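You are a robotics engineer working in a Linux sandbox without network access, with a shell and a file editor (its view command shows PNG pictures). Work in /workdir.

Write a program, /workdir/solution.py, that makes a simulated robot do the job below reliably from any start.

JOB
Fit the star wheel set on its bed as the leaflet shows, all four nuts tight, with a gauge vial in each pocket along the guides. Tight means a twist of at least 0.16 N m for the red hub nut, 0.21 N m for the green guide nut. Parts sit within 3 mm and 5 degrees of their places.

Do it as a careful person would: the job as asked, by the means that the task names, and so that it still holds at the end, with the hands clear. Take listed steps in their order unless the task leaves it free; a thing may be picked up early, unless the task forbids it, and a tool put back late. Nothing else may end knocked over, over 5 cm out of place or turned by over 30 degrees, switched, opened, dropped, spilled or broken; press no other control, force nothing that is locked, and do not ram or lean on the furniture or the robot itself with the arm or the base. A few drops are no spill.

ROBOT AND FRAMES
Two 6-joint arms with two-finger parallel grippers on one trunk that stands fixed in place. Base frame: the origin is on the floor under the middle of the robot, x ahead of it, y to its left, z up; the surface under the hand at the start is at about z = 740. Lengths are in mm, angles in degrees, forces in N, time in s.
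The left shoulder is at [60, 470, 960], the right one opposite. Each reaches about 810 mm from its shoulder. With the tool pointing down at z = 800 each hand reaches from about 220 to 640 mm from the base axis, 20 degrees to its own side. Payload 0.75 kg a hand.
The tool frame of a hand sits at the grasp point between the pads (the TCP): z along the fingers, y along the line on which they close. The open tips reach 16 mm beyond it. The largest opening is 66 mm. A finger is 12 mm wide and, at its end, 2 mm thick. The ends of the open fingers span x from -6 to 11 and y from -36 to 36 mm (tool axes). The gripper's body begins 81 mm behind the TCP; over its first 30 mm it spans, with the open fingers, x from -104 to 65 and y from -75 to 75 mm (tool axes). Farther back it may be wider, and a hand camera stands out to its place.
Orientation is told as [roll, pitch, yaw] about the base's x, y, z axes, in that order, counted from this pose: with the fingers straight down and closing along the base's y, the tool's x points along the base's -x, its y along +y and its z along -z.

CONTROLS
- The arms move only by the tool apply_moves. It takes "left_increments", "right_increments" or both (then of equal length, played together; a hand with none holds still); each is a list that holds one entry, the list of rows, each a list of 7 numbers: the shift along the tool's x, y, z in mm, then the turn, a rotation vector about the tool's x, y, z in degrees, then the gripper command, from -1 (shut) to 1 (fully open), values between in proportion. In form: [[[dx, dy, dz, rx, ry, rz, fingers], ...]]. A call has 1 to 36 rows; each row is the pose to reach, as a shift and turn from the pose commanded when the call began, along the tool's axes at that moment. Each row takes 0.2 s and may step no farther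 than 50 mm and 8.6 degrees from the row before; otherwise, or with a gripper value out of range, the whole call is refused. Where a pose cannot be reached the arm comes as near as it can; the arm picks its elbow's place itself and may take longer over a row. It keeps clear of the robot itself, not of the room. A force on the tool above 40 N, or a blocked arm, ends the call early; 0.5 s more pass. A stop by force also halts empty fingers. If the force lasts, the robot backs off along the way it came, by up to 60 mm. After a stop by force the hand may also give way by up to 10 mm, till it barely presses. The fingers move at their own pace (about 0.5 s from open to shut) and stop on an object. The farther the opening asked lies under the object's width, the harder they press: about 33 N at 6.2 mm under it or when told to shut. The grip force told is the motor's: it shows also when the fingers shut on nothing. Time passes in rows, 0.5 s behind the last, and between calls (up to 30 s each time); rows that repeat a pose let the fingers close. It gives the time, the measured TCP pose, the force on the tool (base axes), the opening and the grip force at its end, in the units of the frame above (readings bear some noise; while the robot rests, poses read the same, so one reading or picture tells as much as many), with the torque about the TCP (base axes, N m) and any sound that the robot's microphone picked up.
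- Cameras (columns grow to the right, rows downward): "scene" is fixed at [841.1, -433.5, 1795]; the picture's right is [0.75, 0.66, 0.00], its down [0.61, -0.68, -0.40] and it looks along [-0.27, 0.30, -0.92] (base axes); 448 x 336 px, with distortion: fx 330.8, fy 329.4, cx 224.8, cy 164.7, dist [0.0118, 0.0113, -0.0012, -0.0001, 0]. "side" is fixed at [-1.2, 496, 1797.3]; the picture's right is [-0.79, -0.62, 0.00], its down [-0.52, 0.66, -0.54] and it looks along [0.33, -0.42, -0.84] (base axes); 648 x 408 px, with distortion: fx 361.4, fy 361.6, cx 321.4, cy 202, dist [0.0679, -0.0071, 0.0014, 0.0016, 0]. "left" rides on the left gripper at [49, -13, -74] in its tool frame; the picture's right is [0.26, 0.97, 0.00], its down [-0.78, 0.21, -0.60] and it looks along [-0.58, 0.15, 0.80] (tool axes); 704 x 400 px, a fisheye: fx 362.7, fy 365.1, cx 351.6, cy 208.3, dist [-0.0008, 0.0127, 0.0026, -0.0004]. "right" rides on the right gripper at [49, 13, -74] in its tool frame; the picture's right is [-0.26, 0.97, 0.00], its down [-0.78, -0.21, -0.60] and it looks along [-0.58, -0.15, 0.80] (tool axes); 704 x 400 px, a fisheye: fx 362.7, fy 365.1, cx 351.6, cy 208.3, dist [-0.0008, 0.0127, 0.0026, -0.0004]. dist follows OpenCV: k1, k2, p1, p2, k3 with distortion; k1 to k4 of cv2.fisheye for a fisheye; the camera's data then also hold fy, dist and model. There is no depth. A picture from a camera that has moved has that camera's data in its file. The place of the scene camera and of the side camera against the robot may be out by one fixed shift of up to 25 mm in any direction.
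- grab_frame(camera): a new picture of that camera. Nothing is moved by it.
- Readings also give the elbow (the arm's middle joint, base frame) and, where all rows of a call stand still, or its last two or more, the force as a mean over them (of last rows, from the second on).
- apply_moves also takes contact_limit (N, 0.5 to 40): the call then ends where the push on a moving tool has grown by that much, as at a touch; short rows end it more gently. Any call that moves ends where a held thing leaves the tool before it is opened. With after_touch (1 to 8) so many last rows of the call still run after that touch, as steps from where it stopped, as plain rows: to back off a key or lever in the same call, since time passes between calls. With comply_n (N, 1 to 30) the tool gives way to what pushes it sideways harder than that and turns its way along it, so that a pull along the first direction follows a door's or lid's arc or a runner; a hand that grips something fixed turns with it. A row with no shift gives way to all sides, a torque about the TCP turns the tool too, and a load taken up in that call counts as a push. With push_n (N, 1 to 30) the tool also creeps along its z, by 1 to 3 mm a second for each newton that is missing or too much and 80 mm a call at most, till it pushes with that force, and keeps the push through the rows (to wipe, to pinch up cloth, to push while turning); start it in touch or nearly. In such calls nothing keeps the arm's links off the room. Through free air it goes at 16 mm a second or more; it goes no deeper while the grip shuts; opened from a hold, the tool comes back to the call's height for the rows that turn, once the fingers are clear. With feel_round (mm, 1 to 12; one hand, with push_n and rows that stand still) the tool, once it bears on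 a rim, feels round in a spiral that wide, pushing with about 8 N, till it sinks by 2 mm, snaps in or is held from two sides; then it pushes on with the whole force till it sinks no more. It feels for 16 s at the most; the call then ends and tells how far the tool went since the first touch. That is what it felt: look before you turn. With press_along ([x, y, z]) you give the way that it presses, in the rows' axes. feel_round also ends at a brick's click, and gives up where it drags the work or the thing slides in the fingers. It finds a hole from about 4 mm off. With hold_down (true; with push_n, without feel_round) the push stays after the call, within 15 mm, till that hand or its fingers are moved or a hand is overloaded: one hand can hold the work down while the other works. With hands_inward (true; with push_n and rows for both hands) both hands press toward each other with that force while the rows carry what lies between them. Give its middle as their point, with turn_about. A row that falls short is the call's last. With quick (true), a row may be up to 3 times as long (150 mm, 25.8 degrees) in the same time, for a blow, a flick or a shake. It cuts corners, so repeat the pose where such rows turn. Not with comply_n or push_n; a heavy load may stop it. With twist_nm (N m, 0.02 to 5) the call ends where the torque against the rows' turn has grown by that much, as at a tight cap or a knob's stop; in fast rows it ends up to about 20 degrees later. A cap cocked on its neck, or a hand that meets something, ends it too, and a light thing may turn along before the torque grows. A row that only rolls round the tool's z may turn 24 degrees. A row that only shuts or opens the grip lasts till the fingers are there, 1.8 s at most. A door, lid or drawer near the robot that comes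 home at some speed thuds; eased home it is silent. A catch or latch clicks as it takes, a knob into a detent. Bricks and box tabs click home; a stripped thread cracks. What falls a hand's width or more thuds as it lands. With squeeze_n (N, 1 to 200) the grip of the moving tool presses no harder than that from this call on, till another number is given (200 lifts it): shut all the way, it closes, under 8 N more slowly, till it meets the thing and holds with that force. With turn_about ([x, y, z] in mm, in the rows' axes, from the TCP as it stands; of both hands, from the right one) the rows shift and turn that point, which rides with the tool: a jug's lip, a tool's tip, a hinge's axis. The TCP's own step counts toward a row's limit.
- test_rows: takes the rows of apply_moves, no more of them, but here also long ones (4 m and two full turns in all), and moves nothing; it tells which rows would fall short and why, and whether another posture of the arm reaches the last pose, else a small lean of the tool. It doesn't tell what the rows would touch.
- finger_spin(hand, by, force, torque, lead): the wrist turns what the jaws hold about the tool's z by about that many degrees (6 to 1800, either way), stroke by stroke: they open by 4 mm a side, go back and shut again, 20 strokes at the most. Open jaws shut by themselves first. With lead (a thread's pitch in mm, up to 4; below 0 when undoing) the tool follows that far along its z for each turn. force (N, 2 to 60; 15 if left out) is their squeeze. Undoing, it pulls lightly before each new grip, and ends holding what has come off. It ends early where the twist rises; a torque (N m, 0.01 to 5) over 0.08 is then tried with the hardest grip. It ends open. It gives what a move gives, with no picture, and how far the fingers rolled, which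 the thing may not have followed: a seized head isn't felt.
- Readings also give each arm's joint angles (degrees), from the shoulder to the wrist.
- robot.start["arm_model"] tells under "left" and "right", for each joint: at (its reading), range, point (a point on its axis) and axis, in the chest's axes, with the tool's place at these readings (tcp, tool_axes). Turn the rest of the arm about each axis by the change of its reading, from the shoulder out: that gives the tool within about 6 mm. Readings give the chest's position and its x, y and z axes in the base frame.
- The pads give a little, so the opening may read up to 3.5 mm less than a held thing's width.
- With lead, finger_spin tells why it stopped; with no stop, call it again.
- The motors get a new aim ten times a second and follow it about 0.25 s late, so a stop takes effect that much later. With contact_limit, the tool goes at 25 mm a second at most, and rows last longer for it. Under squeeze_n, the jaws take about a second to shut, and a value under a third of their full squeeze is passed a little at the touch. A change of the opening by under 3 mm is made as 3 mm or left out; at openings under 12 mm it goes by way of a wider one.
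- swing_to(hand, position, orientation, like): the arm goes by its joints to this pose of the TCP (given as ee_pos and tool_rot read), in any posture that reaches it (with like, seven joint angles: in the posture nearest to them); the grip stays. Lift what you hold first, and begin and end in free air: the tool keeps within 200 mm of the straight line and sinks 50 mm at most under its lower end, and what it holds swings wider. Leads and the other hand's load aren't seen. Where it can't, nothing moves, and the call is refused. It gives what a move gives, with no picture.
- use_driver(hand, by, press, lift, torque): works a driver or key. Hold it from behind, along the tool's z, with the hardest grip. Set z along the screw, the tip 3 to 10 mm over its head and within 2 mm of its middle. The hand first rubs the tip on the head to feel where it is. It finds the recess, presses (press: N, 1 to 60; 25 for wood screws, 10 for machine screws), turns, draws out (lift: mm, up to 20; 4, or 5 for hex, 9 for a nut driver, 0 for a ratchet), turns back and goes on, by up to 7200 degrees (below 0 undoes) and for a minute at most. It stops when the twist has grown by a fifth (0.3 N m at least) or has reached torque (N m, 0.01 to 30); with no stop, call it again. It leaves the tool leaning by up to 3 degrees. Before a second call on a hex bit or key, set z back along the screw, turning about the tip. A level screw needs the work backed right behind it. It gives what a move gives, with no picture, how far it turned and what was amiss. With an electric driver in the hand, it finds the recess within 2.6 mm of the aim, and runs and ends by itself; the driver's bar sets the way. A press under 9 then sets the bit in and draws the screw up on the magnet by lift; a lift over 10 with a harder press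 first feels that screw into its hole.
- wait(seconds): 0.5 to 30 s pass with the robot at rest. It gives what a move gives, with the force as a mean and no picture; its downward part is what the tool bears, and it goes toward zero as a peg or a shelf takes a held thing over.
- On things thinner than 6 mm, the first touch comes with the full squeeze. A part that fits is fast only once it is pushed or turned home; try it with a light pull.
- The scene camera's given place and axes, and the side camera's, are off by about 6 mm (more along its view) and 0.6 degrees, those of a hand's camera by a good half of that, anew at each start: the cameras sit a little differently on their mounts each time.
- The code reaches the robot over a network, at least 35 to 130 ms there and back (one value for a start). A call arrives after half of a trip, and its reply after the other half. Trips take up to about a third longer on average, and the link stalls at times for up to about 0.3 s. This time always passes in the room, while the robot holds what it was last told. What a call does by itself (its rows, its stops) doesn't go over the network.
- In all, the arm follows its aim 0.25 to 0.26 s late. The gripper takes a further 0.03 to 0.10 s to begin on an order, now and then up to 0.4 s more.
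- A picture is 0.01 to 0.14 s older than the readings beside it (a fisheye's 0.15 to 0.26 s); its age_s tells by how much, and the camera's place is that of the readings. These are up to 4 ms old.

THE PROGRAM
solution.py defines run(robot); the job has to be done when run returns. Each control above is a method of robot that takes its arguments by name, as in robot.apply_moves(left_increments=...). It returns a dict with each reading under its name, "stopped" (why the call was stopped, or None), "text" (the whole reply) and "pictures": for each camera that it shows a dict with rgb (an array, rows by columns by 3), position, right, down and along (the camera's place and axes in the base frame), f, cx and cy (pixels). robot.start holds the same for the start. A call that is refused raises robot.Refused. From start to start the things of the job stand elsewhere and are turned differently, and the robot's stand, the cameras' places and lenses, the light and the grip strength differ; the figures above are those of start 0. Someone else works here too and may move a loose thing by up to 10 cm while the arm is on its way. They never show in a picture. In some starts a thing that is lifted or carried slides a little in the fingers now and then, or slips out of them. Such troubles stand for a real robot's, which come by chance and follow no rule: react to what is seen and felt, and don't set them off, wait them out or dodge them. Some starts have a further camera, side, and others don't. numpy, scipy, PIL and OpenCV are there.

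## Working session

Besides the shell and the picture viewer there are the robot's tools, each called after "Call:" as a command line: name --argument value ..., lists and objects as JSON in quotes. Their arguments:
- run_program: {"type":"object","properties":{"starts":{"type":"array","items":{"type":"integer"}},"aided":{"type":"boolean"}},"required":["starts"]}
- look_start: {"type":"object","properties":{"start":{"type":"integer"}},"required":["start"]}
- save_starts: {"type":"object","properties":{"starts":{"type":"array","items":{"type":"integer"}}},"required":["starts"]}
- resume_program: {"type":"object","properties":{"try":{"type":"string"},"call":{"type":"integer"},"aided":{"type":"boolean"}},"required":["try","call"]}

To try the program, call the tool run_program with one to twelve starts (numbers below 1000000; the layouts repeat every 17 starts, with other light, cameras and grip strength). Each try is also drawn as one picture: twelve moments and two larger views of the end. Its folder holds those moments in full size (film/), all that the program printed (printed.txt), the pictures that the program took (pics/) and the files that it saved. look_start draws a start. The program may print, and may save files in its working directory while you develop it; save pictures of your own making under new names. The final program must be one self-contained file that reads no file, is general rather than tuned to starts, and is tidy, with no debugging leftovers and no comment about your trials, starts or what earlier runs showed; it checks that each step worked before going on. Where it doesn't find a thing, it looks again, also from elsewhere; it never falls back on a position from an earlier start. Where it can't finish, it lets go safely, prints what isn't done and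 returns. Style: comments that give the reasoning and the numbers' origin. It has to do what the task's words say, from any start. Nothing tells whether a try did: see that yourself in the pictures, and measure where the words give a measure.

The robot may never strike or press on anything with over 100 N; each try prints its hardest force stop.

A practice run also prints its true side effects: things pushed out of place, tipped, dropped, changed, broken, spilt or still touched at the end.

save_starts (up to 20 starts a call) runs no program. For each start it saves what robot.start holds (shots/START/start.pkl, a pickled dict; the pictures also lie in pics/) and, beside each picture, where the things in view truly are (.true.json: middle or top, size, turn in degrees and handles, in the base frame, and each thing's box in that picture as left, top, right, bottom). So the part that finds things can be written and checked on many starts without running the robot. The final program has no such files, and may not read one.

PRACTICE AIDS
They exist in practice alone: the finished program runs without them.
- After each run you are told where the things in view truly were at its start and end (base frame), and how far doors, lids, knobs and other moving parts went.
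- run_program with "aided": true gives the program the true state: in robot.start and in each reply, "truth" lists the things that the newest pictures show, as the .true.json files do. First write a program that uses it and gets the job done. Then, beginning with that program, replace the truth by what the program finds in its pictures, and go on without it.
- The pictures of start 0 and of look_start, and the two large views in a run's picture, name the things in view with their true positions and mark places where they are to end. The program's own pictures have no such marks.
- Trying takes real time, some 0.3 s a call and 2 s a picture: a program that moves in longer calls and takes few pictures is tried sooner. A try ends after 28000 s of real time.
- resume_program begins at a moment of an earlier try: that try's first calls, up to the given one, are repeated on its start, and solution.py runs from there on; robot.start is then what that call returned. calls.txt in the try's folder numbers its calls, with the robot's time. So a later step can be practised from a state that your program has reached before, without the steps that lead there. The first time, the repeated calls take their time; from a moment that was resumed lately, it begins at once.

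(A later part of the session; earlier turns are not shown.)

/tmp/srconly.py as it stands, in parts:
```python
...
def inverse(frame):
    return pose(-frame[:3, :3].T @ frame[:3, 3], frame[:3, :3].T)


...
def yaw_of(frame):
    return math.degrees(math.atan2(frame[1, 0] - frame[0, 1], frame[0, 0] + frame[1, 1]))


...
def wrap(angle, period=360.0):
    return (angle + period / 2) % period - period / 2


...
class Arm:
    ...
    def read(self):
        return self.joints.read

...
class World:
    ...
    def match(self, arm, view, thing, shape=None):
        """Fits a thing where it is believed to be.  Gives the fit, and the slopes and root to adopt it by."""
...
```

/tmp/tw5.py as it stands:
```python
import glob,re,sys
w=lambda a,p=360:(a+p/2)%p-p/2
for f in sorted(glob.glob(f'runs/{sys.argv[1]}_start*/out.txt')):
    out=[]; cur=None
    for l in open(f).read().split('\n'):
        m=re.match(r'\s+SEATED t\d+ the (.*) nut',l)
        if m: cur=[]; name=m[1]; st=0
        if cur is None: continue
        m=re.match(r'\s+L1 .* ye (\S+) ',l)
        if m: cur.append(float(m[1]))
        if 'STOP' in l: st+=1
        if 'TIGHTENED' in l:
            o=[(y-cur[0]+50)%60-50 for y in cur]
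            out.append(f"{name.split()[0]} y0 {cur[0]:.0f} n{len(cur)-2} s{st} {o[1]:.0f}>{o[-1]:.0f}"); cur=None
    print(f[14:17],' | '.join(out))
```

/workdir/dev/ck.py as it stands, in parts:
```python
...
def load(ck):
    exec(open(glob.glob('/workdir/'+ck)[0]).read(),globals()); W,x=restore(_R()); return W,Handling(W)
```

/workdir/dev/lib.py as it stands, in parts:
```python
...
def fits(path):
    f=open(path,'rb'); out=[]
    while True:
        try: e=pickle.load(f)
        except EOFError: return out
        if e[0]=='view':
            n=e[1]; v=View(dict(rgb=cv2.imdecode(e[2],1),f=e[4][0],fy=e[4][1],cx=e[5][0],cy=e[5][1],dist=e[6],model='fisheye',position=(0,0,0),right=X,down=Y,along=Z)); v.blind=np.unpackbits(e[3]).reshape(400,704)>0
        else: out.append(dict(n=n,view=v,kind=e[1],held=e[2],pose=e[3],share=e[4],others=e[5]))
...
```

```bash
cd /workdir && ls -t . dev old tools | head -120 | tr '\n' ' '; ls runs | tr '\n' ' ' | cut -c1-3000; grep -l "finger_spin\|twist_nm" dev/* old/* 2>/dev/null; python /tmp/tw5.py 057 | cut -c1-50;  python /tmp/tw4.py 054 | cut -c1-80
```

```text
old: src_only_059.py logging_059.py src_only_057.py src_only_054.py 91_survey_050.py 94_tightening_050.py src_only_049.py 94_tightening_044.py src_only_043.py src_041 src_039 src_036 src_031 src_029 src1  dev: p.py y7.py spy.py n3.py n2.py n1.py f1.py f3.py ck.py f2.py f0.py y6.py u7.py u6.py y1.py y5.py y4.py y3.py m6.py t1.py h.py u5.py u4.py lib.py y2.py m4.py m5.py z1.py x0.py m3.py m2.py bedviews.pkl m1.py x9.py x8.py u3.py x7.py u2.py x6.py x5.py x4.py x3.py x2.py x1.py u1.py t9.py t8.py t7.py beds.pkl t6.py e5.py t5.py bedfits.pkl t4.py mounts.pkl t3.py t2.py e4.py t.py e3.py e2.py base1.py kin.py base0.py e1.py  tools: m.py sub.py o.sh l.sh build.py v.py o.py cam.py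 sheet.py  .: old runs solution.py shots dev tools src view pics start0 002_start1 003_start0 004_start0 005_start0 006_start0 007_start0 008_start0 009_start1 009_start2 009_start3 010_start1 012_start0 013_start0 014_start0 015_start0 016_start0 017_start0 018_start0 019_start1 020_start17 020_start18 020_start19 020_start21 020_start23 020_start24 020_start25 020_start26 020_start27 020_start28 021_start0 021_start1 022_start0 023_start0 024_start0 024_start1 024_start2 024_start3 025_start3 026_start3 027_start0 027_start1 027_start2 027_start3 028_start0 029_start0 029_start1 029_start2 029_start3 029_start4 029_start7 030_start0 030_start2 030_start4 030_start7 031_start0 031_start2 031_start4 032_start2 032_start4 032_start7 033_start2 033_start4 033_start7 034_start4 035_start4 036_start0 036_start3 036_start4 036_start7 037_start100 037_start12 037_start2 037_start5 037_start8 037_start9 038_start7 039_start34 039_start37 039_start4 039_start44 039_start45 039_start48 039_start50 039_start7 040_start7 041_start52 041_start53 041_start55 041_start56 041_start57 041_start59 041_start60 041_start63 041_start64 041_start66 042_start52 042_start55 042_start57 042_start60 042_start64 042_start66 044_start103 044_start105 044_start106 044_start107 044_start108 044_start111 044_start112 044_start114 044_start115 044_start116 044_start117 044_start118 045_start1 045_start2 045_start4 045_start44 045_start50 045_start55 045_start59 045_start60 045_start7 046_start103 047_start103 048_start103 049_start103 050_start119 050_start120 050_start121 050_start122 050_start123 050_start125 050_start126 050_start127 050_start128 050_start129 050_start130 050_start134 051_start129 052_start129 053_start125 054_start136 054_start137 054_start138 054_start140 054_start142 054_start143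 054_start144 054_start145 054_start146 054_start148 054_start151 054_start152 055_start138 056_start148 057_start200 057_start201 057_start202 057_start203 057_start204 057_start205 057_start206 057_start207 057_start208 057_start209 057_start210 057_start211 059_start212 059_start213 059_start214 059_start215 059_start216 059_start217 059_start218 059_start219 059_start220 059_start221 059_start222 059_start223 
200 middle y0 25 n6 s4 -5>-30 | left y0 26 n4 s0 -
201 middle y0 24 n6 s0 -7>-44 | left y0 24 n4 s0 -
202 middle y0 27 n7 s4 -5>-31 | left y0 27 n4 s0 -
203 middle y0 25 n8 s6 -7>-31 | left y0 24 n4 s0 -
204 middle y0 26 n13 s7 -5>-26 | left y0 28 n3 s0 
205 middle y0 27 n8 s0 2>-31 | left y0 -28 n4 s0 -
206 
207 middle y0 23 n7 s0 -7>-41 | left y0 25 n4 s0 -
208 middle y0 23 n14 s0 1>-28 | left y0 28 n3 s0 -
209 middle y0 22 n6 s0 -4>-40 | left y0 22 n4 s0 -
210 middle y0 25 n13 s0 3>-30 | left y0 29 n4 s0 -
211 middle y0 20 n10 s0 9>-23 | left y0 26 n4 s0 -
middle green
054/136 (2,62) (1,56) (1,56) (-7,53) T-17>-9:-21 (1,56) (-4,53) T27>-10:-21 (1,5
054/137 (-7,62) (-2,61) (-1,62) T7>7:4 (-1,62) (-7,57) T-1>-9:-17 (-1,61) (-4,58
054/138 (2,60) (1,55) (1,56) (-7,53) T-18>-10:-19 (1,56) (-4,53) (1,56) (-4,53) 
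054/140 (-5,62) (0,62) (0,62) (-7,56) T-6>-10:-20 (0,62) (-4,58) T-23>-15:-24 (0
054/142 (-7,61) (-1,61) (-1,60) T6>5:-1 (0,61) (-7,56) !F (0,62) (0,61) (0,61) (
054/143 (-10,59) (-3,60) (-3,60) T2>3:-3 (-3,60) (-7,57) T-6>-9:-16 (-3,60) (-5,
054/144 (1,61) (1,57) (1,56) (-7,53) !F (2,57) (-2,55) (2,57) (-2,54) (2,57) (-2
054/145 (1,60) (1,56) (1,56) (-5,53) T-29>-18:-31 (1,56) (-2,54) (1,56) (-2,54) 
054/146 (-3,62) (1,61) (1,60) (-7,55) !F (1,60) (1,60) (1,60) (-7,54) !F (1,60) 
054/148 (1,61) (2,58) (2,57) (-7,53) T-19>-12:-24 (1,57) (-3,54) !F (1,57) (-2,5
054/151 (-2,61) (1,59) (1,59) (-7,54) T-12>-10:-21 (1,59) (-4,55) T-30>-13:-23 (
054/152 (-2,60) (1,59) (1,59) (-7,54) T-16>-10:-20 (1,59) (-4,55) T-28>-15:-25 (
left green
054/136 @-6 T3>13:-21 T10>-27:-23 T8>-28:-24 = -24
054/137 @-9 T3>6:-28 T8>25:-35 T4>26:-37 T2>26:-38 = -38
054/138 @-7 T2>9:-24 T8>-29:-26 T6>30:-27 = -27
054/140 @-6 T4>5:-29 T3>22:-34 T4>28:-35 T4>28:-36 = -36
054/142 @-7 T4>5:-30 T5>26:-33 T5>28:-34 T2>23:-37 = -37
054/143 @-7 T3>4:-30 T3>21:-36 T3>25:-38 T4>25:-40 T4>28:-40 T5>29:-41 = -41
054/144 @-7 T2>9:-25 T7>29:-27 T5>29:-28 = -28
054/145 @-7 T2>4:-29 T4>22:-34 T3>25:-36 T3>26:-37 = -37
054/146 @-8 T2>7:-28 T4>24:-32 T4>26:-33 T3>25:-35 = -35
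054/148 @-7 T3>4:-29 T3>22:-34 T3>26:-35 T4>27:-36 = -36
054/151 @-6 T4>8:-27 T5>28:-29 T4>26:-31 = -31
054/152 @-9 T1>7:-28 T5>27:-30 T4>27:-31 = -31
right green
054/136 @-7 T7>14:-25 T1>26:-26 T3>27:-27 = -27
054/137 @-12 T4>4:-36 T4>28:-37 T3>27:-38 = -38
054/138 @-57 T-3>7:-72 T4>25:-76 T3>27:-77 T3>27:-78 T4>28:-79 = -79
054/140 @-7 T7>5:-33 T4>26:-35 T4>28:-36 = -36
054/142 @-6 T7>5:-32 T5>27:-34 T4>28:-35 = -35
054/143 @-7 T4>7:-29 T3>19:-37 T4>26:-38 T4>27:-39 = -39
054/144 @-6 T4>7:-28 T4>28:-28 T4>29:-29 = -29
054/145 @-9 T3>6:-30 T4>21:-36 T3>24:-38 T2>26:-39 = -39
054/146 @-8 T3>4:-31 T3>25:-34 T3>27:-35 T5>29:-36 T4>28:-37 = -37
054/148 @-6 T7>5:-32 T3>24:-35 T4>28:-36 T2>23:-39 T4>27:-40 T4>27:-41 = -41
054/151 @-7 T5>9:-28 T4>26:-30 T3>27:-31 = -31
054/152 @-15 T3>12:-30 T2>26:-31 T4>27:-32 = -32
red
054/136 @0 T3>27:0 T3>27:0 = 0
054/137 @0 T3>27:0 T3>28:0 = 0
054/138 @0 T2>26:0 T3>27:0 = 0
054/140 @1 T2>26:0 T3>28:0 = 0
054/142 @0 T4>28:0 T5>29:0 = 0
054/143 @1 T4>28:0 T4>28:0 = 0
054/144 @8 T3>19:0 T3>27:0 T4>27:0 = 0
054/145 @0 T2>27:0 T3>28:0 = 0
054/146 @11 T3>16:0 T4>28:0 T4>27:0 = 0
054/148 @11 T4>17:0 T4>29:0 T3>26:0 = 0
054/151 @0 T5>28:0 T6>29:0 = 0
054/152 @0 T4>27:-1 T5>27:-1 = 0
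```

```bash
cd /workdir && cat > /tmp/wy2.py <<'E'
import sys,pickle,re,glob
exec(open('/tmp/srconly.py').read())
def recs(p):
    with open(p,'rb') as f:
        while True:
            try: yield pickle.load(f)
            except Exception: return
for run in sorted(glob.glob(f'runs/{sys.argv[1]}_start*')):
    L=open(run+'/out.txt').read().split('\n'); seg=[]; cur=None; last=0
    for l in L:
        m=re.match(r'THREAD n(\d+).*vial',l)
        if m: cur=int(m[1])
        m=re.match(r'\s+look (\d+)',l)
        if m: last=int(m[1])
        if 'LET GO' in l and cur: seg.append((cur,last)); cur=None
    Y={}
    for r in recs(run+'/fits.pkl'):
        if r[0]=='view': n=r[1]; continue
        if r[1]!='wheel' or n<seg[0][0]: continue
        rel=inverse([o[1] for o in r[5] if o[0]=='bed'][0])@r[3]
        if rel[2,3]>25 and r[4]>.5: Y[n]=wrap(yaw_of(rel),45)
    print(run[-3:],' | '.join(' '.join('%.1f'%Y[n] for n in sorted(Y) if a<=n<=b)[-22:]+' >> %.1f'%Y[min(n for n in Y if n>b)] for a,b in seg))
E
python /tmp/wy2.py 059; awk '/THREAD.*-67.5/,/REVIEW/' runs/059_start214/out.txt | grep -v "^   look" | cut -c1-130
```

```text
212 1.3 1.7 -0.1 -1.5 -0.9 >> -0.6 | 0.3 0.4 >> 0.1 | 0.1 -0.0 0.6 -0.2 -0.6 >> -0.7 | -0.4 -0.8 -1.1 0.6 >> 0.0
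213 4 0.7 1.6 2.0 0.9 -1.0 >> -0.8 | .7 0.6 0.7 0.5 0.7 0.8 >> -0.1 | 4 -0.3 0.8 1.0 1.1 0.3 >> 0.2 | 0.6 -0.7 -0.7 -0.7 0.4 >> 0.2
214 -3.1 0.9 1.4 -0.7 -0.6 >> -0.4 | -0.2 0.0 -0.1 >> 0.9 | 9 0.7 1.7 2.4 1.2 -0.2 >> -0.1 | 0.9 -0.6 -1.0 -0.9 >> -1.1
215 5 1.0 1.3 0.4 1.7 -0.7 >> -0.7 | 0.5 0.3 -0.1 >> -0.6 | -0.8 -0.9 1.4 2.3 -0.1 >> -0.1 | 1.3 0.1 -0.9 -1.1 -0.8 >> -1.0
216 -0.7 1.3 1.6 1.4 -0.3 >> -0.5 | 0.4 >> 0.1 | 0.2 -0.0 3.0 1.5 -0.4 >> -0.4 | 0.0 -0.1 0.4 0.4 >> -0.1
217 1.2 1.6 1.1 -0.5 >> -0.6 | 1.4 0.5 >> 0.4 | 0.4 0.2 0.5 0.5 0.5 >> 0.3 | 0.7 -1.0 -3.0 -1.3 0.3 >> 0.5
218 -0.3 1.2 2.1 -0.5 >> -0.6 | -0.0 -2.1 -1.4 -0.5 >> -0.6 | -0.6 -1.0 3.2 1.6 0.8 >> 0.6 | 0.4 -0.0 -0.1 >> -0.3
219 -0.7 3.1 1.6 0.5 >> 0.2 | 0.7 0.3 0.0 >> 0.4 | 3 0.1 0.4 1.3 1.3 -0.7 >> -0.8 | .4 -1.3 -2.1 -1.9 -0.5 >> -0.5
220 -0.4 2.4 1.9 1.1 0.1 >> -0.1 | 0.7 1.1 1.1 0.5 >> 1.0 | 2 0.9 0.6 1.5 0.4 -0.4 >> -1.2 | .2 -0.8 -3.0 -2.5 -0.7 >> -0.6
221 1.0 1.1 -1.1 -1.1 -0.1 >> 0.2 | 0.9 0.4 >> 0.2 | 0.1 -0.0 -1.0 0.2 -0.5 >> -0.5 | .1 -0.9 -1.7 -1.1 -0.5 >> -1.2
222 -0.1 2.4 1.4 1.0 -0.0 >> 0.1 | 1.0 0.6 >> 0.0 | 0 0.6 1.0 -0.1 1.0 0.5 >> 0.3 | .4 -0.9 -0.7 -0.2 -0.4 >> -0.4
223 -0.6 1.5 2.7 -0.2 -0.3 >> 0.0 | -0.4 -0.8 0.0 >> 0.0 | -0.5 2.1 3.1 0.3 >> 0.4 | 0.5 -2.1 -1.8 0.2 0.1 >> 0.2
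THREAD n1453 t2478 the vial at -67.5 degrees entry 44.0 r T0 g42 (640,-21) L42 a1 h0 c0.7 q[67, 33, 5, 39]
     n1455 rel [7.1 0.4 145.9] tilt [-4.1 -0.2] lag -1.26 q1 60.5 f [-6.9 -5.1 -0.6] w 18.2
     n1456 rel [-1.2 1.4 88.6] tilt [0.4 -0.1] lag -0.41 q1 63.7 f [-1.8 -1.7 0.7] w 18.2
       > rel [-2.1 2.1 88.4] tilt [1.2 -0.0] top 88.4 
     n1459 rel [-2.9 -0.9 53.0] tilt [0.3 0.1] lag -3.34 q1 61.4 f [10.3 7.9 -1.6] w 18.2
       > rel [-2.8 -1.4 54.0] tilt [0.3 0.1] top 54.0 
     n1462 rel [-0.8 0.5 41.3] tilt [-0.2 -0.0] lag -0.69 q1 62.1 f [2.4 1.6 1.8] w 18.2
     n1463 rel [-1.6 0.1 38.2] tilt [0.2 -0.3] lag -0.90 q1 62.6 f [-5.6 -3.9 0.8] w 18.2
       > rel [-1.3 0.6 38.1] tilt [0.1 -0.1] top 38.1 
     n1466 rel [-0.3 0.2 22.3] tilt [-0.1 0.0] lag -0.49 q1 63.9 f [1.5 2.0 1.9] w 18.2
       > rel [0.0 0.0 21.5] tilt [-0.6 -0.1] top 21.5 
     n1469 rel [-1.4 0.4 1.6] tilt [0.0 -0.2] lag -0.43 q1 65.9 f [-7.9 -5.9 1.9] w 18.2
       > rel [-1.5 0.4 1.5] tilt [0.0 -0.2] top 1.5 
  LET GO
  INSPECT [-1.2 -0.5 -1.4 0.0 -0.1]
  SEATED t2516 the vial at -67.5 degrees None
checkpoint s16 1478
REVIEW []
```

```bash
cd /workdir && ls src && wc -l src/* && cat src/00_head.py && cat src/92_threading.py
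```

```text
00_head.py
10_geometry.py
20_shapes.py
30_vision.py
40_parts.py
45_kinematics.py
50_belief.py
60_arm.py
70_world.py
75_room.py
80_plans.py
85_seats.py
90_handling.py
91_survey.py
92_threading.py
94_tightening.py
98_job.py
    16 src/00_head.py
   101 src/10_geometry.py
   109 src/20_shapes.py
   193 src/30_vision.py
    85 src/40_parts.py
    67 src/45_kinematics.py
    91 src/50_belief.py
   255 src/60_arm.py
   163 src/70_world.py
    81 src/75_room.py
   206 src/80_plans.py
    18 src/85_seats.py
   175 src/90_handling.py
   222 src/91_survey.py
   148 src/92_threading.py
   214 src/94_tightening.py
   167 src/98_job.py
  2311 total
"""Fits the star wheel set on its bed."""
import math
from collections import namedtuple
from contextlib import contextmanager
from functools import cached_property
from itertools import islice, product

import cv2
import numpy as np
from scipy.linalg import eigh
from scipy.ndimage import maximum_filter1d
from scipy.optimize import lsq_linear
from scipy.spatial import KDTree
from scipy.spatial.transform import Rotation




def seated(bed, seat, yaw=0.0):
    """The parent, pose and doubt of a part that lies on a seat, turned by about this yaw."""
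    # The holes have half a millimetre of play, the pockets two; posts and square shaft fix the turn.
    play = 1.2 if seat.kind.name == "vial" else 0.4
    yaw, doubt = (yaw - wrap(yaw, seat.kind.period), 0.7) if seat.kind.name in ("guide", "wheel") else (yaw, 2.0)
    return bed, bed.pose() @ seat.place @ upright(0, 0, 0, yaw), (play, play, 0.4, 0.3, 0.3, doubt)


class Threading:
    """Lowers a held part on to its seat, and lets go of it.

    The holes have a millimetre of play and the arm is no better than that, so the part is
    pressed down lightly and rubbed about until it sinks.
    """

    # From, to (in mm outward from the shoulder) and half the width of each search.
    SEARCHES = ((-1.8, 3, 1.8), (-3.5, 4, 2.2), (-5, 5, 3), (-5, 5, 3))

    def __init__(self, handling, route, seat):
        self.handling, self.seat, self.part = handling, seat, route.part
        self.arm, _, self.way = route.goal.best(route.hold)
        self.release = self.way[2, 3]
        self.holes = POSTS if seat.kind.name == "guide" else [0 * Z]
        self.taken = self.hold = self.part.local  # how the part sat in the fingers at first, and as steered by
        self.witnesses = []

    def place(self):
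        return self.handling.world.bed.pose() @ self.seat.place

    def goal(self, height, out=0.0, aside=0.0, twist=0.0):
        """The tool's pose for the part at this height over its seat, and this much beside it."""
        place = self.place() @ upright(0, 0, height - self.release, twist) @ self.way
        return shifted(place @ inverse(self.hold), about(2, self.arm.azimuth_to(place[:3, 3])) @ (out, aside, 0))

    def height(self, hold=None):
        """Of the part's highest hole over its seat."""
        part = self.part.pose() if hold is None else self.arm.tool.pose() @ hold
        return moved(inverse(self.place()) @ part, self.holes)[:, 2].max()

    def rattle(self):
        """A vial swings the wheels by up to 3 degrees on their shaft, and they drag the other vials along."""
        plays = {"wheel": (0.3, 0.3, 0.2, 0.1, 0.1, 1.5), "vial": (1, 1, 0.2, 0.2, 0.2, 0.01)}
        if self.part.kind.name == "vial":
            for thing in self.handling.world.stack():
                if thing.kind.name in plays:
                    thing.doubt(plays[thing.kind.name], kept=0.7)

    def look(self, give):
        """A push bends the arm and shifts the part in the fingers by about give mm."""
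        self.arm.tool.doubt(give * np.array([1, 0.5, 0.5, 0.1, 0.2, 0.1]))
        self.rattle()
        seen = self.handling.see_held(self.arm, give, self.handling.world.stack(), self.witnesses)
        if seen is False or tilt_of(inverse(self.taken) @ self.part.local) > 20:
            raise Trouble(f"{self.seat.name} has shifted in the fingers")
        # A guide that bears on a post's top tips; steering it level would only tip it further.
        if len(self.holes) == 1 or not -5.5 < self.height() - self.seat.entry < 2:
            self.hold = self.part.local

    def weave(self, height, out, width):
        """Rubs the part to both sides and 0.8 mm outward, the arm aiming at this height.

        The wrist gives way outward under the push, and the shoulder moves smoothly only while
        it keeps its direction: so the search runs that way.  A guide's holes want a twist too.
        """
        path = [self.arm.read]
        for k in range(1, 7):
            at = out + 0.8 * k / 6
            twist = 0.6 * width * heading(170 * at)[1] if len(self.holes) > 1 else 0
            path.append(self.arm.solve(self.goal(height, at, width * heading(60 * k)[1], twist), path[-1]))
            path[-1][1] = max(path[-1][1], path[-2][1])
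        self.arm.follow(path[1:], fine=True)

    def has_sunk(self, out):
        """Lying on a stud's top, a part reads up to 3 mm too low, or more if it tips in the fingers."""
        entry = self.seat.entry
        if self.height(self.hold) > entry - 3.5:
            return False
        self.look(0.7)
        if entry - 5.5 < self.height() < entry - 2:
            self.arm.glide(self.goal(entry - 9, min(out, 0)), step=2, fine=True)
            self.look(0.7)
        return self.height() <= entry - 5.5

    def enter(self):
        arm, entry = self.arm, self.seat.entry
        for first, last, width in self.SEARCHES:
            arm.glide(self.goal(entry + 10, first))
            self.look(0.3)
            # 5 mm too low, the arm presses with about 6 N.
            arm.glide(self.goal(entry + 2, first), self.goal(entry - 5, first), step=2, fine=True)
            for out in np.arange(first, last, 0.8):
                if self.has_sunk(out):
                    return
                self.weave(entry - 5, out, width)
            if self.has_sunk(last):
                return
            arm.glide(shifted(arm.tool.pose(), 14 * Z), step=4)
            self.look(0.7)
        raise Trouble(f"{self.seat.name} does not go on")

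    def lower(self):
        """Now the stud guides the part.  Friction would wedge it if it bore outward on the stud."""
        for _ in range(7):
            start = self.height()
            if start < self.release + 3:
                return
            aim = max(self.release - 1.5, start - 18)
            self.arm.glide(self.goal(aim, -0.7), step=3, fine=True)
            self.look(0.4)
            if self.height() > aim + 4.5:
                for out in (-2.4, -1.6, -0.8, 0):
                    self.weave(self.height() - 5, out, 1.5)
                self.look(0.7)

    def centre(self):
        """Turns the wheels back by the vial, or else all vials could end 4 mm from their places.

        The upper wheel's turn is seen to 0.2 degrees, far better than where the vial itself is.
        """
        bed, stack = self.handling.world.bed, self.handling.world.stack()
        wheel = max((thing for thing in stack if thing.kind.name == "wheel"), key=lambda thing: thing.local[2, 3])
        for _ in range(6):
            turn = wrap(yaw_of(wheel.local), wheel.kind.period)
            if abs(turn) < 0.9 or wheel.sigma()[5] > 0.9:
                return
            spot = moved(bed.pose() @ upright(0, 0, 0, -turn) @ inverse(bed.pose()), self.part.pose()[:3, 3])
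            self.arm.trim(shifted(self.goal(2.5), (spot - self.place()[:3, 3]) * (1, 1, 0)), self.hold[:3, 3])
            self.look(0.4)

    def run(self):
        handling, arm, part = self.handling, self.arm, self.part
        handling.go_over(arm, self.goal(self.release), self.place() @ self.way)
        self.look(1.0)
        # Leaning far, a hand's camera sees a small part edge on, and can't tell how far out it is.
        if part.kind.name in ("spacer", "green nut") and tilt_of(self.goal(0)) < 135:
            tools = [between(self.goal(self.release), arm.tool.pose(), share) for share in np.linspace(0, 1, 5)]
            self.witnesses = [other for other in handling.world.arms if other is not arm and not other.held
                              and handling.watch(other, moved(self.place(), self.seat.entry * Z), arm, tools)]
        self.enter()
        self.lower()
        if self.height() > self.seat.entry - 2:
            raise Trouble(f"{self.seat.name} has come off again")
        if part.kind.name == "vial":
            self.centre()
        handling.let_go(arm, *seated(handling.world.bed, self.seat, yaw_of(inverse(self.place()) @ part.pose())))
        self.rattle()
```

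```bash
cd /workdir && cat src/10_geometry.py src/20_shapes.py src/30_vision.py src/40_parts.py
```

```text
# ---------------------------------------------------------------------------------------------
# Frames.  A pose is a 4 x 4 matrix, lengths are in mm and angles in degrees.
# ---------------------------------------------------------------------------------------------

X, Y, Z = np.eye(3)
TOOL_DOWN = np.diag([-1.0, 1.0, -1.0])  # the tool's axes at roll = pitch = yaw = 0


def turn(vector):
    return Rotation.from_rotvec(vector, degrees=True).as_matrix()


def turn_of(matrix):
    return Rotation.from_matrix(matrix).as_rotvec(degrees=True)


def about(axis, angle):
    """The turn about the x (0), y (1) or z (2) axis."""
    c, s = math.cos(math.radians(angle)), math.sin(math.radians(angle))
    i, j = (axis + 1) % 3, (axis + 2) % 3
    matrix = np.eye(3)
    matrix[i, i], matrix[i, j], matrix[j, i], matrix[j, j] = c, -s, s, c
    return matrix


def pose(place=(0, 0, 0), axes=None):
    frame = np.eye(4)
    frame[:3, 3] = place
    if axes is not None:
        frame[:3, :3] = axes
    return frame


def upright(x, y, z, yaw=0.0):
    return pose((x, y, z), about(2, yaw))


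def inverse(frame):
    return pose(-frame[:3, :3].T @ frame[:3, 3], frame[:3, :3].T)


def moved(frame, points):
    return np.asarray(points, float) @ frame[:3, :3].T + frame[:3, 3]


def shifted(frames, by):
    """Poses moved along the outer frame's axes."""
    frames = np.array(frames)
    frames[..., :3, 3] += by
    return frames


def between(first, last, share):
    way = gap(last, first) * share
    return pose(first[:3, 3] + way[:3], turn(way[3:]) @ first[:3, :3])


def nudge(six):
    """The pose of a shift (first three numbers) and a rotation vector (last three)."""
    return pose(six[:3], turn(six[3:]))


def gap(goal, now):
    """The shift and the turn, in the outer frame's axes, that lead from one pose to another."""
    return np.r_[goal[:3, 3] - now[:3, 3], turn_of(goal[:3, :3] @ now[:3, :3].T)]


def leverage(frame):
    """How small shifts and turns in a pose's own axes shift and turn the outer frame (6 x 6)."""
    axes, arm = frame[:3, :3], frame[:3, 3]
    return np.block([[axes, np.radians(np.cross(arm, axes.T)).T], [0 * axes, axes]])


def yaw_of(frame):
    return math.degrees(math.atan2(frame[1, 0] - frame[0, 1], frame[0, 0] + frame[1, 1]))


def tilt_of(frame):
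    return math.degrees(math.acos(np.clip(frame[2, 2], -1, 1)))


def bearing(vector):
    return math.degrees(math.atan2(vector[1], vector[0]))


def heading(angle):
    return about(2, angle)[:, 0]


def wrap(angle, period=360.0):
    return (angle + period / 2) % period - period / 2


def unit(vectors):
    return vectors / (np.linalg.norm(vectors, axis=-1, keepdims=True) + 1e-12)


def length(vector):
    return float(np.linalg.norm(vector))


# ---------------------------------------------------------------------------------------------
# Solids: their edges as a camera sees them, and what they hide.
# ---------------------------------------------------------------------------------------------

def arc(radius, start=0.0, end=360.0, middle=(0, 0), count=48):
    angles = np.radians(np.linspace(start, end, count, endpoint=abs(end - start) < 360))
    return np.c_[np.cos(angles), np.sin(angles)] * radius + middle


def box(x0, x1, y0, y1):
    return np.array([(x0, y0), (x1, y0), (x1, y1), (x0, y1)], float)


def level(outline, z):
    return np.c_[outline, np.full(len(outline), z)]


def wall(rings, spacing):
    """Samples of the edges of a wall through rising rings: point, step, both faces' normals."""
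    rings = np.array(rings)
    ahead = np.roll(rings, -1, 1)
    faces = unit(np.cross(ahead[:-1] + ahead[1:] - rings[:-1] - rings[1:], rings[1:] + ahead[1:] - rings[:-1] - ahead[:-1]))
    cap = np.tile(Z, (1, rings.shape[1], 1))
    capped = np.concatenate([-cap, faces, cap])
    around = np.concatenate([rings, ahead - rings, capped[:-1], capped[1:]], 2).reshape(-1, 12)
    upward = np.concatenate([rings[:-1], rings[1:] - rings[:-1], np.roll(faces, 1, 1), faces], 2).reshape(-1, 12)
    edges = np.vstack([around, upward])
    counts = np.ceil(np.linalg.norm(edges[:, 3:6], axis=1) / spacing).astype(int)
    samples = np.repeat(edges, counts, 0)
    samples[:, 3:6] /= np.repeat(counts, counts)[:, None]
    samples[:, :3] += samples[:, 3:6] * (np.concatenate([np.arange(n) for n in counts]) + 0.5)[:, None]
    return samples


class Solid:
    """An anticlockwise outline, scaled along z by a profile of (scale, z), with upright holes."""

    CELL = 0.25  # of the raster that tells how far a point lies from the outline
    RIM = 40  # that raster's border, in cells

    def __init__(self, outline, profile, holes=(), at=(0, 0), spacing=1.0):
        self.at = np.array([*at, 0.0])
        self.scales, self.heights = np.array(profile, float).T
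        self.size = self.scales.max()
        walls = [wall([level(outline * scale, z) for scale, z in profile], spacing)]
        walls += [wall([level(hole[::-1], z) for z in self.heights[[0, -1]]], spacing) for hole in holes]
        self.edges = np.vstack(walls)
        self.edges[:, :3] += self.at
        self.low = np.r_[outline.min(0) * self.size, self.heights[0]]
        self.high = np.r_[outline.max(0) * self.size, self.heights[-1]]
        self.corner = self.low[:2] - self.RIM * self.CELL
        cells = ((self.high[:2] - self.low[:2]) / self.CELL).astype(int) + 2 * self.RIM
        mask = np.zeros(cells[::-1], np.uint8)
        for k, line in enumerate([outline * self.size, *holes]):
            cv2.fillPoly(mask, [np.round((line - self.corner) / self.CELL * 16).astype(np.int32)], int(k == 0), shift=4)
        self.field = self.CELL * (cv2.distanceTransform(1 - mask, cv2.DIST_L2, 5) - cv2.distanceTransform(mask, cv2.DIST_L2, 5))

    def distance(self, points):
        """About how far points lie outside the solid (below 0: inside)."""
        points = points - self.at
        scale = np.interp(points[..., 2], self.heights, self.scales) / self.size
        cell = (points[..., :2] / scale[..., None] - self.corner) / self.CELL
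        kept = np.clip(cell, 0, np.array(self.field.shape[::-1]) - 1)
        index = (kept + 0.5).astype(int)
        aside = scale * (self.field[index[..., 1], index[..., 0]] + self.CELL * np.linalg.norm(cell - kept, axis=-1))
        above = np.maximum(self.heights[0] - points[..., 2], points[..., 2] - self.heights[-1])
        return np.where((aside > 0) & (above > 0), np.hypot(aside, above), np.maximum(aside, above))

    def hides(self, eye, points):
        """Whether the solid lies between the eye and each point."""
        way = eye - points
        safe = np.where(np.abs(way) < 1e-9, 1e-9, way)
        ends = np.stack([(self.low + self.at - points) / safe, (self.high + self.at - points) / safe])
        enter, leave = np.maximum(ends.min(0).max(1), 0), np.minimum(ends.max(0).min(1), 1)
        hidden = enter < leave
        if hidden.any():
            steps = np.linspace(enter[hidden], leave[hidden], 20, axis=1)[..., None]
            hidden[hidden] = (self.distance(points[hidden, None] + way[hidden, None] * steps) < -0.5).any(1)
        return hidden


def lathe(profile, bore=None, at=(0, 0)):
    """A turned solid from (radius, z) pairs."""
    return Solid(arc(1.0), profile, [arc(bore, count=32)] if bore else [], at)


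class Shape:
    """A rigid thing made of solids, its origin in the middle of its underside."""

    SHARP = math.cos(math.radians(50))  # flatter creases show too faintly to be relied on

    def __init__(self, *solids):
        self.solids = solids
        self.edges = np.vstack([solid.edges for solid in solids])
        self.sharp = (self.edges[:, 6:9] * self.edges[:, 9:12]).sum(1) < self.SHARP

    def contours(self, eye):
        """Points and steps of the outlines and creases that face the eye."""
        sight = eye - self.edges[:, :3]
        first, second = (self.edges[:, 6:9] * sight).sum(1) > 0, (self.edges[:, 9:12] * sight).sum(1) > 0
        return self.edges[(first != second) | (self.sharp & first), :6]

    def hides(self, eye, points):
        return np.any([solid.hides(eye, points) for solid in self.solids], 0)

    def distance(self, points):
        return np.min([solid.distance(points) for solid in self.solids], 0)


# ---------------------------------------------------------------------------------------------
# Pictures, and fitting known shapes to their edges.
# ---------------------------------------------------------------------------------------------

class View:
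    """One picture with its lens.  Points are given in the camera's own frame."""

    BINS = 8  # of the edges' directions

    def __init__(self, picture):
        self.picture, self.rgb = picture, picture["rgb"]
        self.focal = np.array([picture["f"], picture.get("fy", picture["f"])])
        self.centre = np.array([picture["cx"], picture["cy"]])
        self.dist = np.array(picture.get("dist", np.zeros(5)), float)
        self.fisheye = picture.get("model") == "fisheye"
        self.told = pose(picture["position"], Rotation.from_matrix(np.array([picture[k] for k in ("right", "down", "along")]).T).as_matrix())
        self.size = np.array(self.rgb.shape[1::-1])
        self.blind = np.zeros(self.rgb.shape[:2], bool)  # where the hand's own fingers are
        self.smooth = cv2.GaussianBlur(self.rgb.astype(np.float32), (0, 0), 0.8)

    def pixels(self, points):
        k = self.dist
        if self.fisheye:
            off = np.hypot(points[..., 0], points[..., 1]) + 1e-9
            angle = np.arctan2(off, points[..., 2])
            bent = angle * np.polyval([k[3], k[2], k[1], k[0], 1], np.minimum(angle, 1.4) ** 2)
            return self.centre + self.focal * points[..., :2] * (bent / off)[..., None]
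        x, y = (points[..., i] / np.maximum(points[..., 2], 1e-6) for i in (0, 1))
        r2 = x * x + y * y
        gain = np.polyval([k[4], k[1], k[0], 1], np.minimum(r2, 3))
        return self.centre + self.focal * np.stack([x * gain + 2 * k[2] * x * y + k[3] * (r2 + 2 * x * x),
                                                    y * gain + 2 * k[3] * x * y + k[2] * (r2 + 2 * y * y)], -1)

    def rays(self, pixels):
        pixels = np.array(pixels, float).reshape(-1, 1, 2)
        lens = np.array([[self.focal[0], 0, self.centre[0]], [0, self.focal[1], self.centre[1]], [0, 0, 1]])
        flat = (cv2.fisheye if self.fisheye else cv2).undistortPoints(pixels, lens, self.dist)[:, 0]
        return unit(np.c_[flat, np.ones(len(flat))])

    def open_at(self, pixels, margin=3):
        """Whether pixels lie in the picture and clear of the fingers."""
        inside = ((pixels >= margin) & (pixels < self.size - 1 - margin)).all(-1)
        return inside & ~self.at(self.blind, pixels)

    def at(self, image, pixels):
        index = np.clip(np.round(pixels), 0, self.size - 1).astype(int)
        return image[index[..., 1], index[..., 0]]

    @cached_property
    def whole(self):
        """The same picture with nothing left out."""
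        return View(self.picture)

    @cached_property
    def slopes(self):
        return [cv2.Sobel(self.smooth, cv2.CV_32F, dx, 1 - dx, scale=1 / 8) for dx in (1, 0)]

    @cached_property
    def grain(self):
        """The slope that noise alone gives: most of a picture is plain table and wall."""
        return max(0.35, float(np.median(np.sqrt((self.slopes[0] ** 2 + self.slopes[1] ** 2).mean(2))[~self.blind])))

    @cached_property
    def edge_maps(self):
        """For each direction, how near an edge of that direction is, less the clutter around."""
        gx, gy = self.slopes
        xx, yy, xy = (cv2.GaussianBlur(m.mean(2), (0, 0), 0.7) for m in (gx * gx, gy * gy, gx * gy))
        angle, strength = 0.5 * np.arctan2(2 * xy, xx - yy), np.sqrt(np.hypot(xx - yy, 2 * xy))
        v, u = np.indices(angle.shape, np.float32)
        ridge = (strength > 2 * self.grain) & ~self.blind
        for side in (-1, 1):
            ridge &= strength >= cv2.remap(strength, u + side * np.cos(angle), v + side * np.sin(angle), cv2.INTER_LINEAR)
        maps = []
        for k in range(self.BINS):
            chosen = ridge & (np.abs(wrap(angle - k * np.pi / self.BINS, np.pi)) < np.pi / self.BINS)
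            near = np.exp(-cv2.distanceTransform((~chosen).astype(np.uint8), cv2.DIST_L2, 3) ** 2 / (2 * 2.5 ** 2))
            maps.append(near - cv2.blur(near, (25, 25)))
        return np.array(maps)

    def edges_across(self, pixels, normals, reach):
        """Offsets and weights of the edges met along each normal within reach pixels."""
        offsets = np.arange(-reach - 1, reach + 1.1, 0.5)
        spots = (pixels[:, None] + normals[:, None] * offsets[:, None]).astype(np.float32)
        tangents = (normals[:, ::-1] * (-1, 1)).astype(np.float32)[:, None]
        gx, gy = (sum(cv2.remap(slope, spots + side * tangents, None, cv2.INTER_CUBIC, borderMode=cv2.BORDER_REPLICATE)
                      for side in (-1.5, 0, 1.5)) / 3 for slope in self.slopes)
        nx, ny = normals[:, 0, None, None], normals[:, 1, None, None]
        across, along = np.sqrt(((gx * nx + gy * ny) ** 2).mean(2)), np.sqrt(((gy * nx - gx * ny) ** 2).mean(2))
        before, here, after = across[:, :-2], across[:, 1:-1], across[:, 2:]
        peak = (here > before) & (here >= after) & (along[:, 1:-1] < 0.6 * here) & self.open_at(spots[:, 1:-1], 2)
        place = offsets[1:-1] + 0.25 * (before - after) / np.minimum(before - 2 * here + after, -1e-6) * peak
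        # Faint edges count nearly as much as strong ones once they stand out of the grain, but
        # the halo of a strong edge right beside them does not.
        weight = peak * here ** 2 / (here ** 2 + (2.5 * self.grain) ** 2) * np.sqrt(here / (maximum_filter1d(here, 13, axis=1) + 1e-6))
        best = np.argsort(-weight, 1)[:, :6]
        return np.take_along_axis(place, best, 1), np.take_along_axis(weight, best, 1)


Fit = namedtuple("Fit", "pose state information score support")


def sighted(view, shape, frame, blockers=(), most=700):
    """The visible contour of a shape with this pose in the camera: points and steps, in its axes."""
    found = shape.contours(inverse(frame)[:3, 3])
    points = moved(frame, found[:, :3])
    found = found[view.open_at(view.pixels(points)) & (points[:, 2] > 10)]
    if len(found):
        # One sample in two pixels of contour is all the picture holds.
        ends = [view.pixels(moved(frame, found[:, :3] + k * found[:, 3:])) for k in (0, 1)]
        run = np.cumsum(np.linalg.norm(ends[1] - ends[0], axis=1))
        found = found[np.unique((run / max(2.0, run[-1] / (1.5 * most))).astype(int), return_index=True)[1]]
    for blocker, place in [(shape, frame), *blockers]:
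        found = found[~blocker.hides(inverse(place)[:3, 3], moved(inverse(place) @ frame, found[:, :3]))]
    return found[:, :3], found[:, 3:]


def fit(view, shape, guess, root, blockers=()):
    """Fits a shape to the picture's edges; None where too little of it is in view.

    guess is its pose in the camera, and may be off by nudge(root @ state) for a state of six
    standard normal numbers.  The result holds the pose, that state with its information matrix,
    a score, and for each sample of the contour how well it lies on an edge (0 to 1).
    """
    def placed(state):
        return guess @ nudge(root @ state)

    def linear(state, points, steps):
        pixels = view.pixels(moved(placed(state), points))
        normals = unit(view.pixels(moved(placed(state), points + 0.1 * steps)) - pixels)[:, ::-1] * (-1, 1)
        flow = np.stack([view.pixels(moved(placed(state + 0.01 * e), points)) - pixels for e in np.eye(6)], -1) / 0.01
        return pixels, normals, flow

    def refine(state, contour, widths):
        pixels, normals, flow = linear(state, *contour)
        slope = (flow * normals[..., None]).sum(1)
        offsets, weights = view.edges_across(pixels, normals, math.ceil(2.2 * widths[0]))
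        step = np.zeros(6)
        for width in widths:
            for _ in range(4):
                # Each sample is drawn to the edges near it; 0.15 stands for "no edge here".
                pull = weights * np.exp(-0.5 * ((offsets - (slope @ step)[:, None]) / width) ** 2)
                trust = pull.sum(1) / (pull.sum(1) + 0.15)
                target = (pull * offsets).sum(1) / (pull.sum(1) + 1e-9)
                # Neighbouring samples err alike, so each counts for a fifth.
                weighted = slope.T * (0.2 * trust / width ** 2)
                information = weighted @ slope + np.eye(6)
                step = np.linalg.solve(information, weighted @ target - state)
        support = (weights * np.exp(-0.5 * (offsets - (slope @ step)[:, None]) ** 2)).max(1)
        state = state + step
        return Fit(placed(state), state, information, 0.2 * support.sum() - 0.15 * state @ state, support)

    def best_of(starts, contour):
        return max((refine(refine(state, contour, (4.0, 3.0)).state, contour, (2.5, 1.8, 1.2)) for state in starts), key=lambda f: f.score)

    def voted(state, contour):
        """The states near this one that shift the whole contour onto the most edges."""
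        pixels, normals, flow = linear(state, *contour)
        search = int(min(90, 3 * np.linalg.norm(flow.mean(0), 2)))
        if search <= 5:
            return [state]
        grid = np.arange(-search, search + 1, 2)
        shifts = np.stack(np.meshgrid(grid, grid), -1)
        bins = np.round(np.arctan2(normals[:, 1], normals[:, 0]) / np.pi * view.BINS).astype(int) % view.BINS
        spots = np.clip(np.round(pixels).astype(int) + shifts[:, :, None], 0, view.size - 1)
        votes = view.edge_maps[bins, spots[..., 1], spots[..., 0]].sum(-1)
        peaks = np.argwhere(votes == cv2.dilate(votes, np.ones((3, 3))))
        peaks = peaks[np.argsort(-votes[tuple(peaks.T)])[:3 + search // 30]]
        flow = flow.reshape(-1, 6)
        solve = np.linalg.solve(flow.T @ flow / len(pixels) + 4 * np.eye(6), flow.T / len(pixels))
        return [state] + [state + solve @ np.tile(shifts[tuple(peak)], len(pixels)) for peak in peaks]

    contour = sighted(view, shape, guess, blockers, 300)
    if len(contour[0]) < 15:
        return None
    # Edges draw a contour in from about 4 pixels.  Where the doubt turns or swells it by more,
    # the search begins on both sides as well.
    _, normals, flow = linear(np.zeros(6), *contour)
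    _, sizes, ways = np.linalg.svd(((flow - flow.mean(0)) * normals[..., None]).sum(1) / len(flow) ** 0.5, full_matrices=False)
    seeds = [np.zeros(6)] + [side * way for size, way in zip(sizes[:2], ways) if size > 2.5 for side in (-1.3, 1.3)]
    found = best_of([start for seed in seeds for start in voted(seed, contour)], contour)
    # A stretch that has found no edge may lie beside it, if the rest of the contour lets it move:
    # a guide's arcs fit as well when its holes are missed.
    _, normals, flow = linear(found.state, *contour)
    adrift = (flow * normals[..., None]).sum(1)[found.support < 0.3]
    way = eigh(adrift.T @ adrift, found.information)[1][:, -1]
    pixels = np.abs(adrift @ way).max(initial=0)
    found = best_of([found.state] + [found.state + way * by / pixels for by in (-18, -9, 9, 18) if abs(by) < 10 * pixels], contour)
    for widths in ((2.0, 1.4, 1.0), (1.0, 0.8)):
        contour = sighted(view, shape, found.pose, blockers)
        if len(contour[0]) < 15:
            return None
        found = refine(found.state, contour, widths)
    return found


# ---------------------------------------------------------------------------------------------
# The set and the hand.  All sizes are measured on them in pictures of the hand cameras.
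# ---------------------------------------------------------------------------------------------

TABLE = 740.0
WALLS = 640.0  # they stand this far to the left and to the right of the robot's middle
# The bed's frame lies on the plate under the shaft, x toward the middle post.
PLATE, PLATE_ENDS = 12.0, (-80.2, 114.6)  # its thickness, and from where to where it goes along x
POSTS = [88 * heading(angle) for angle in (0, 90, -90)]
POST_TOP, SHAFT_TOP = 60.0, 72.0
BED = Shape(Solid(box(*PLATE_ENDS, -120, 120), [(1, 0.6 - PLATE), (1, -0.6)]),
            Solid(box(-1, 1, -1, 1), [(7, 0), (7, 47.6), (4.3, 55)]),
            lathe([(3.5, 55), (3.5, SHAFT_TOP)]),
            *(lathe(profile, at=post[:2]) for post in POSTS
              for profile in ([(10, 0), (10, 12)], [(4, 12), (4, 42.3)], [(3.5, 42.3), (3.5, POST_TOP)])))


def wheel_shape():
    """A disc of radius 64 with eight pockets of radius 16 on radius 58, a boss and a square hole."""
    lip = math.degrees(math.acos((64 ** 2 + 58 ** 2 - 16 ** 2) / (2 * 64 * 58)))
    mouth = math.degrees(math.acos((16 ** 2 + 58 ** 2 - 64 ** 2) / (2 * 16 * 58)))
    outline = []
    for angle in np.arange(22.5, 360, 45):
        outline += [arc(64, angle - 45 + lip, angle - lip, count=4)[:-1],
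                    arc(16, angle + 180 + mouth, angle + 180 - mouth, 58 * heading(angle)[:2], 15)[:-1]]
    square = [box(-7.4, 7.4, -7.4, 7.4)]
    return Shape(Solid(np.vstack(outline), [(1, 0), (1, 10)], square), Solid(arc(22), [(1, 10), (1, 22)], square))


def nut_shape(radius, bevel):
    """A knob with six lobes, the first along x, on a round foot; its top is bevelled from a height."""
    outline = arc(1, count=72) * (1 + 0.07 * np.cos(np.arange(72) * np.pi / 6))[:, None]
    return Shape(lathe([(10.6, 0), (10.6, 8.1)]), lathe([(6.9, 26), (6.9, 26.2)]),
                 Solid(outline, [(radius - 1.4, 8.1), (radius, 9.8), (radius, bevel), (radius - 1.8, 26)]))


WHEEL = wheel_shape()
GUIDE = Shape(Solid(np.vstack([arc(100, -99, 99, count=60), arc(74, 99, -99, count=60)]), [(1, 0), (1, 10)],
                    [arc(4.5, middle=post[:2], count=24) for post in POSTS]))
COLLAR = Shape(lathe([(21, 0), (21, 12)], bore=10.7))
SPACER = Shape(lathe([(9.5, 0), (10, 1), (10, 11), (9.5, 12)], bore=4.5))
RED_NUT, GREEN_NUT = nut_shape(20.2, 24.2), nut_shape(13.7, 22.6)
VIAL = Shape(lathe([(14, 0), (15, 1.5), (15, 42), (13.6, 48.7), (8.4, 52.7), (8.4, 58.5)]), lathe([(9.8, 58.5), (9.8, 62)]))

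# Cuts through a finger from its root to its tip: z, then x from and to, then y from and to,
# counted outward from half the opening.
FINGER = np.array([(-81, -29, 14, 9, 24), (-67, -29, 26.5, 7.8, 22.7), (-60, -27, 30, 7.1, 22.6), (-53, -25, 29.5, 6.5, 22.4),
                   (-46, -22.6, 25, 5.8, 22.4), (-38, -19.9, 19.8, 5.1, 22.4), (15.3, -1.7, 8.3, 0.25, 2)])
# The corners of the gripper's body, as the task gives them, and of the wrist behind it.
HAND_CORNERS = np.vstack([level(box(-104, 65, -75, 75), -81), level(box(-104, 65, -75, 75), -130), level(box(-45, 45, -45, 45), -245)])


def finger_rings(opening, side):
    return np.array([level(box(x0, x1, *sorted(side * (opening / 2 + np.array([y0, y1])))), z) for z, x0, x1, y0, y1 in FINGER])


class Fingers:
    """The fingers as a shape: the outlines of their wedges, and what they hide."""

    def __init__(self, opening):
        edges = np.vstack([wall(finger_rings(opening, side)[-2:], 0.5) for side in (-1, 1)])
        self.opening, self.edges, self.sharp = opening, edges[edges[:, 2] > -30], False

    contours = Shape.contours

    def hides(self, eye, points):
        x, y, z = np.linspace(points, eye, 80).T
        x0, x1, y0, y1 = (np.interp(z, FINGER[:, 0], column) for column in FINGER.T[1:])
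        aside = np.abs(y) - self.opening / 2
        # A held part sinks into the pads by up to a millimetre.
        return ((z < FINGER[-1, 0]) & (x > x0 + 0.3) & (x < x1 - 0.3) & (aside > y0 + 1) & (aside < y1 - 0.3)).any(1)


def finger_mask(view, tool, opening):
    """The pixels that the fingers cover, the tool's pose being given in the camera."""
    mask = np.zeros(view.blind.shape, np.uint8)
    for side in (-1, 1):
        rings = finger_rings(opening, side)
        rings = np.concatenate([rings[:-2], np.linspace(rings[-2], rings[-1], 8)])
        for pair in zip(rings, rings[1:]):
            rim = np.linspace(pair, np.roll(pair, 1, 1), 5).reshape(-1, 3)
            cv2.fillConvexPoly(mask, cv2.convexHull(np.round(view.pixels(moved(tool, rim))).astype(np.int32)), 1)
    return cv2.dilate(mask, cv2.getStructuringElement(cv2.MORPH_ELLIPSE, (7, 7))) > 0
```

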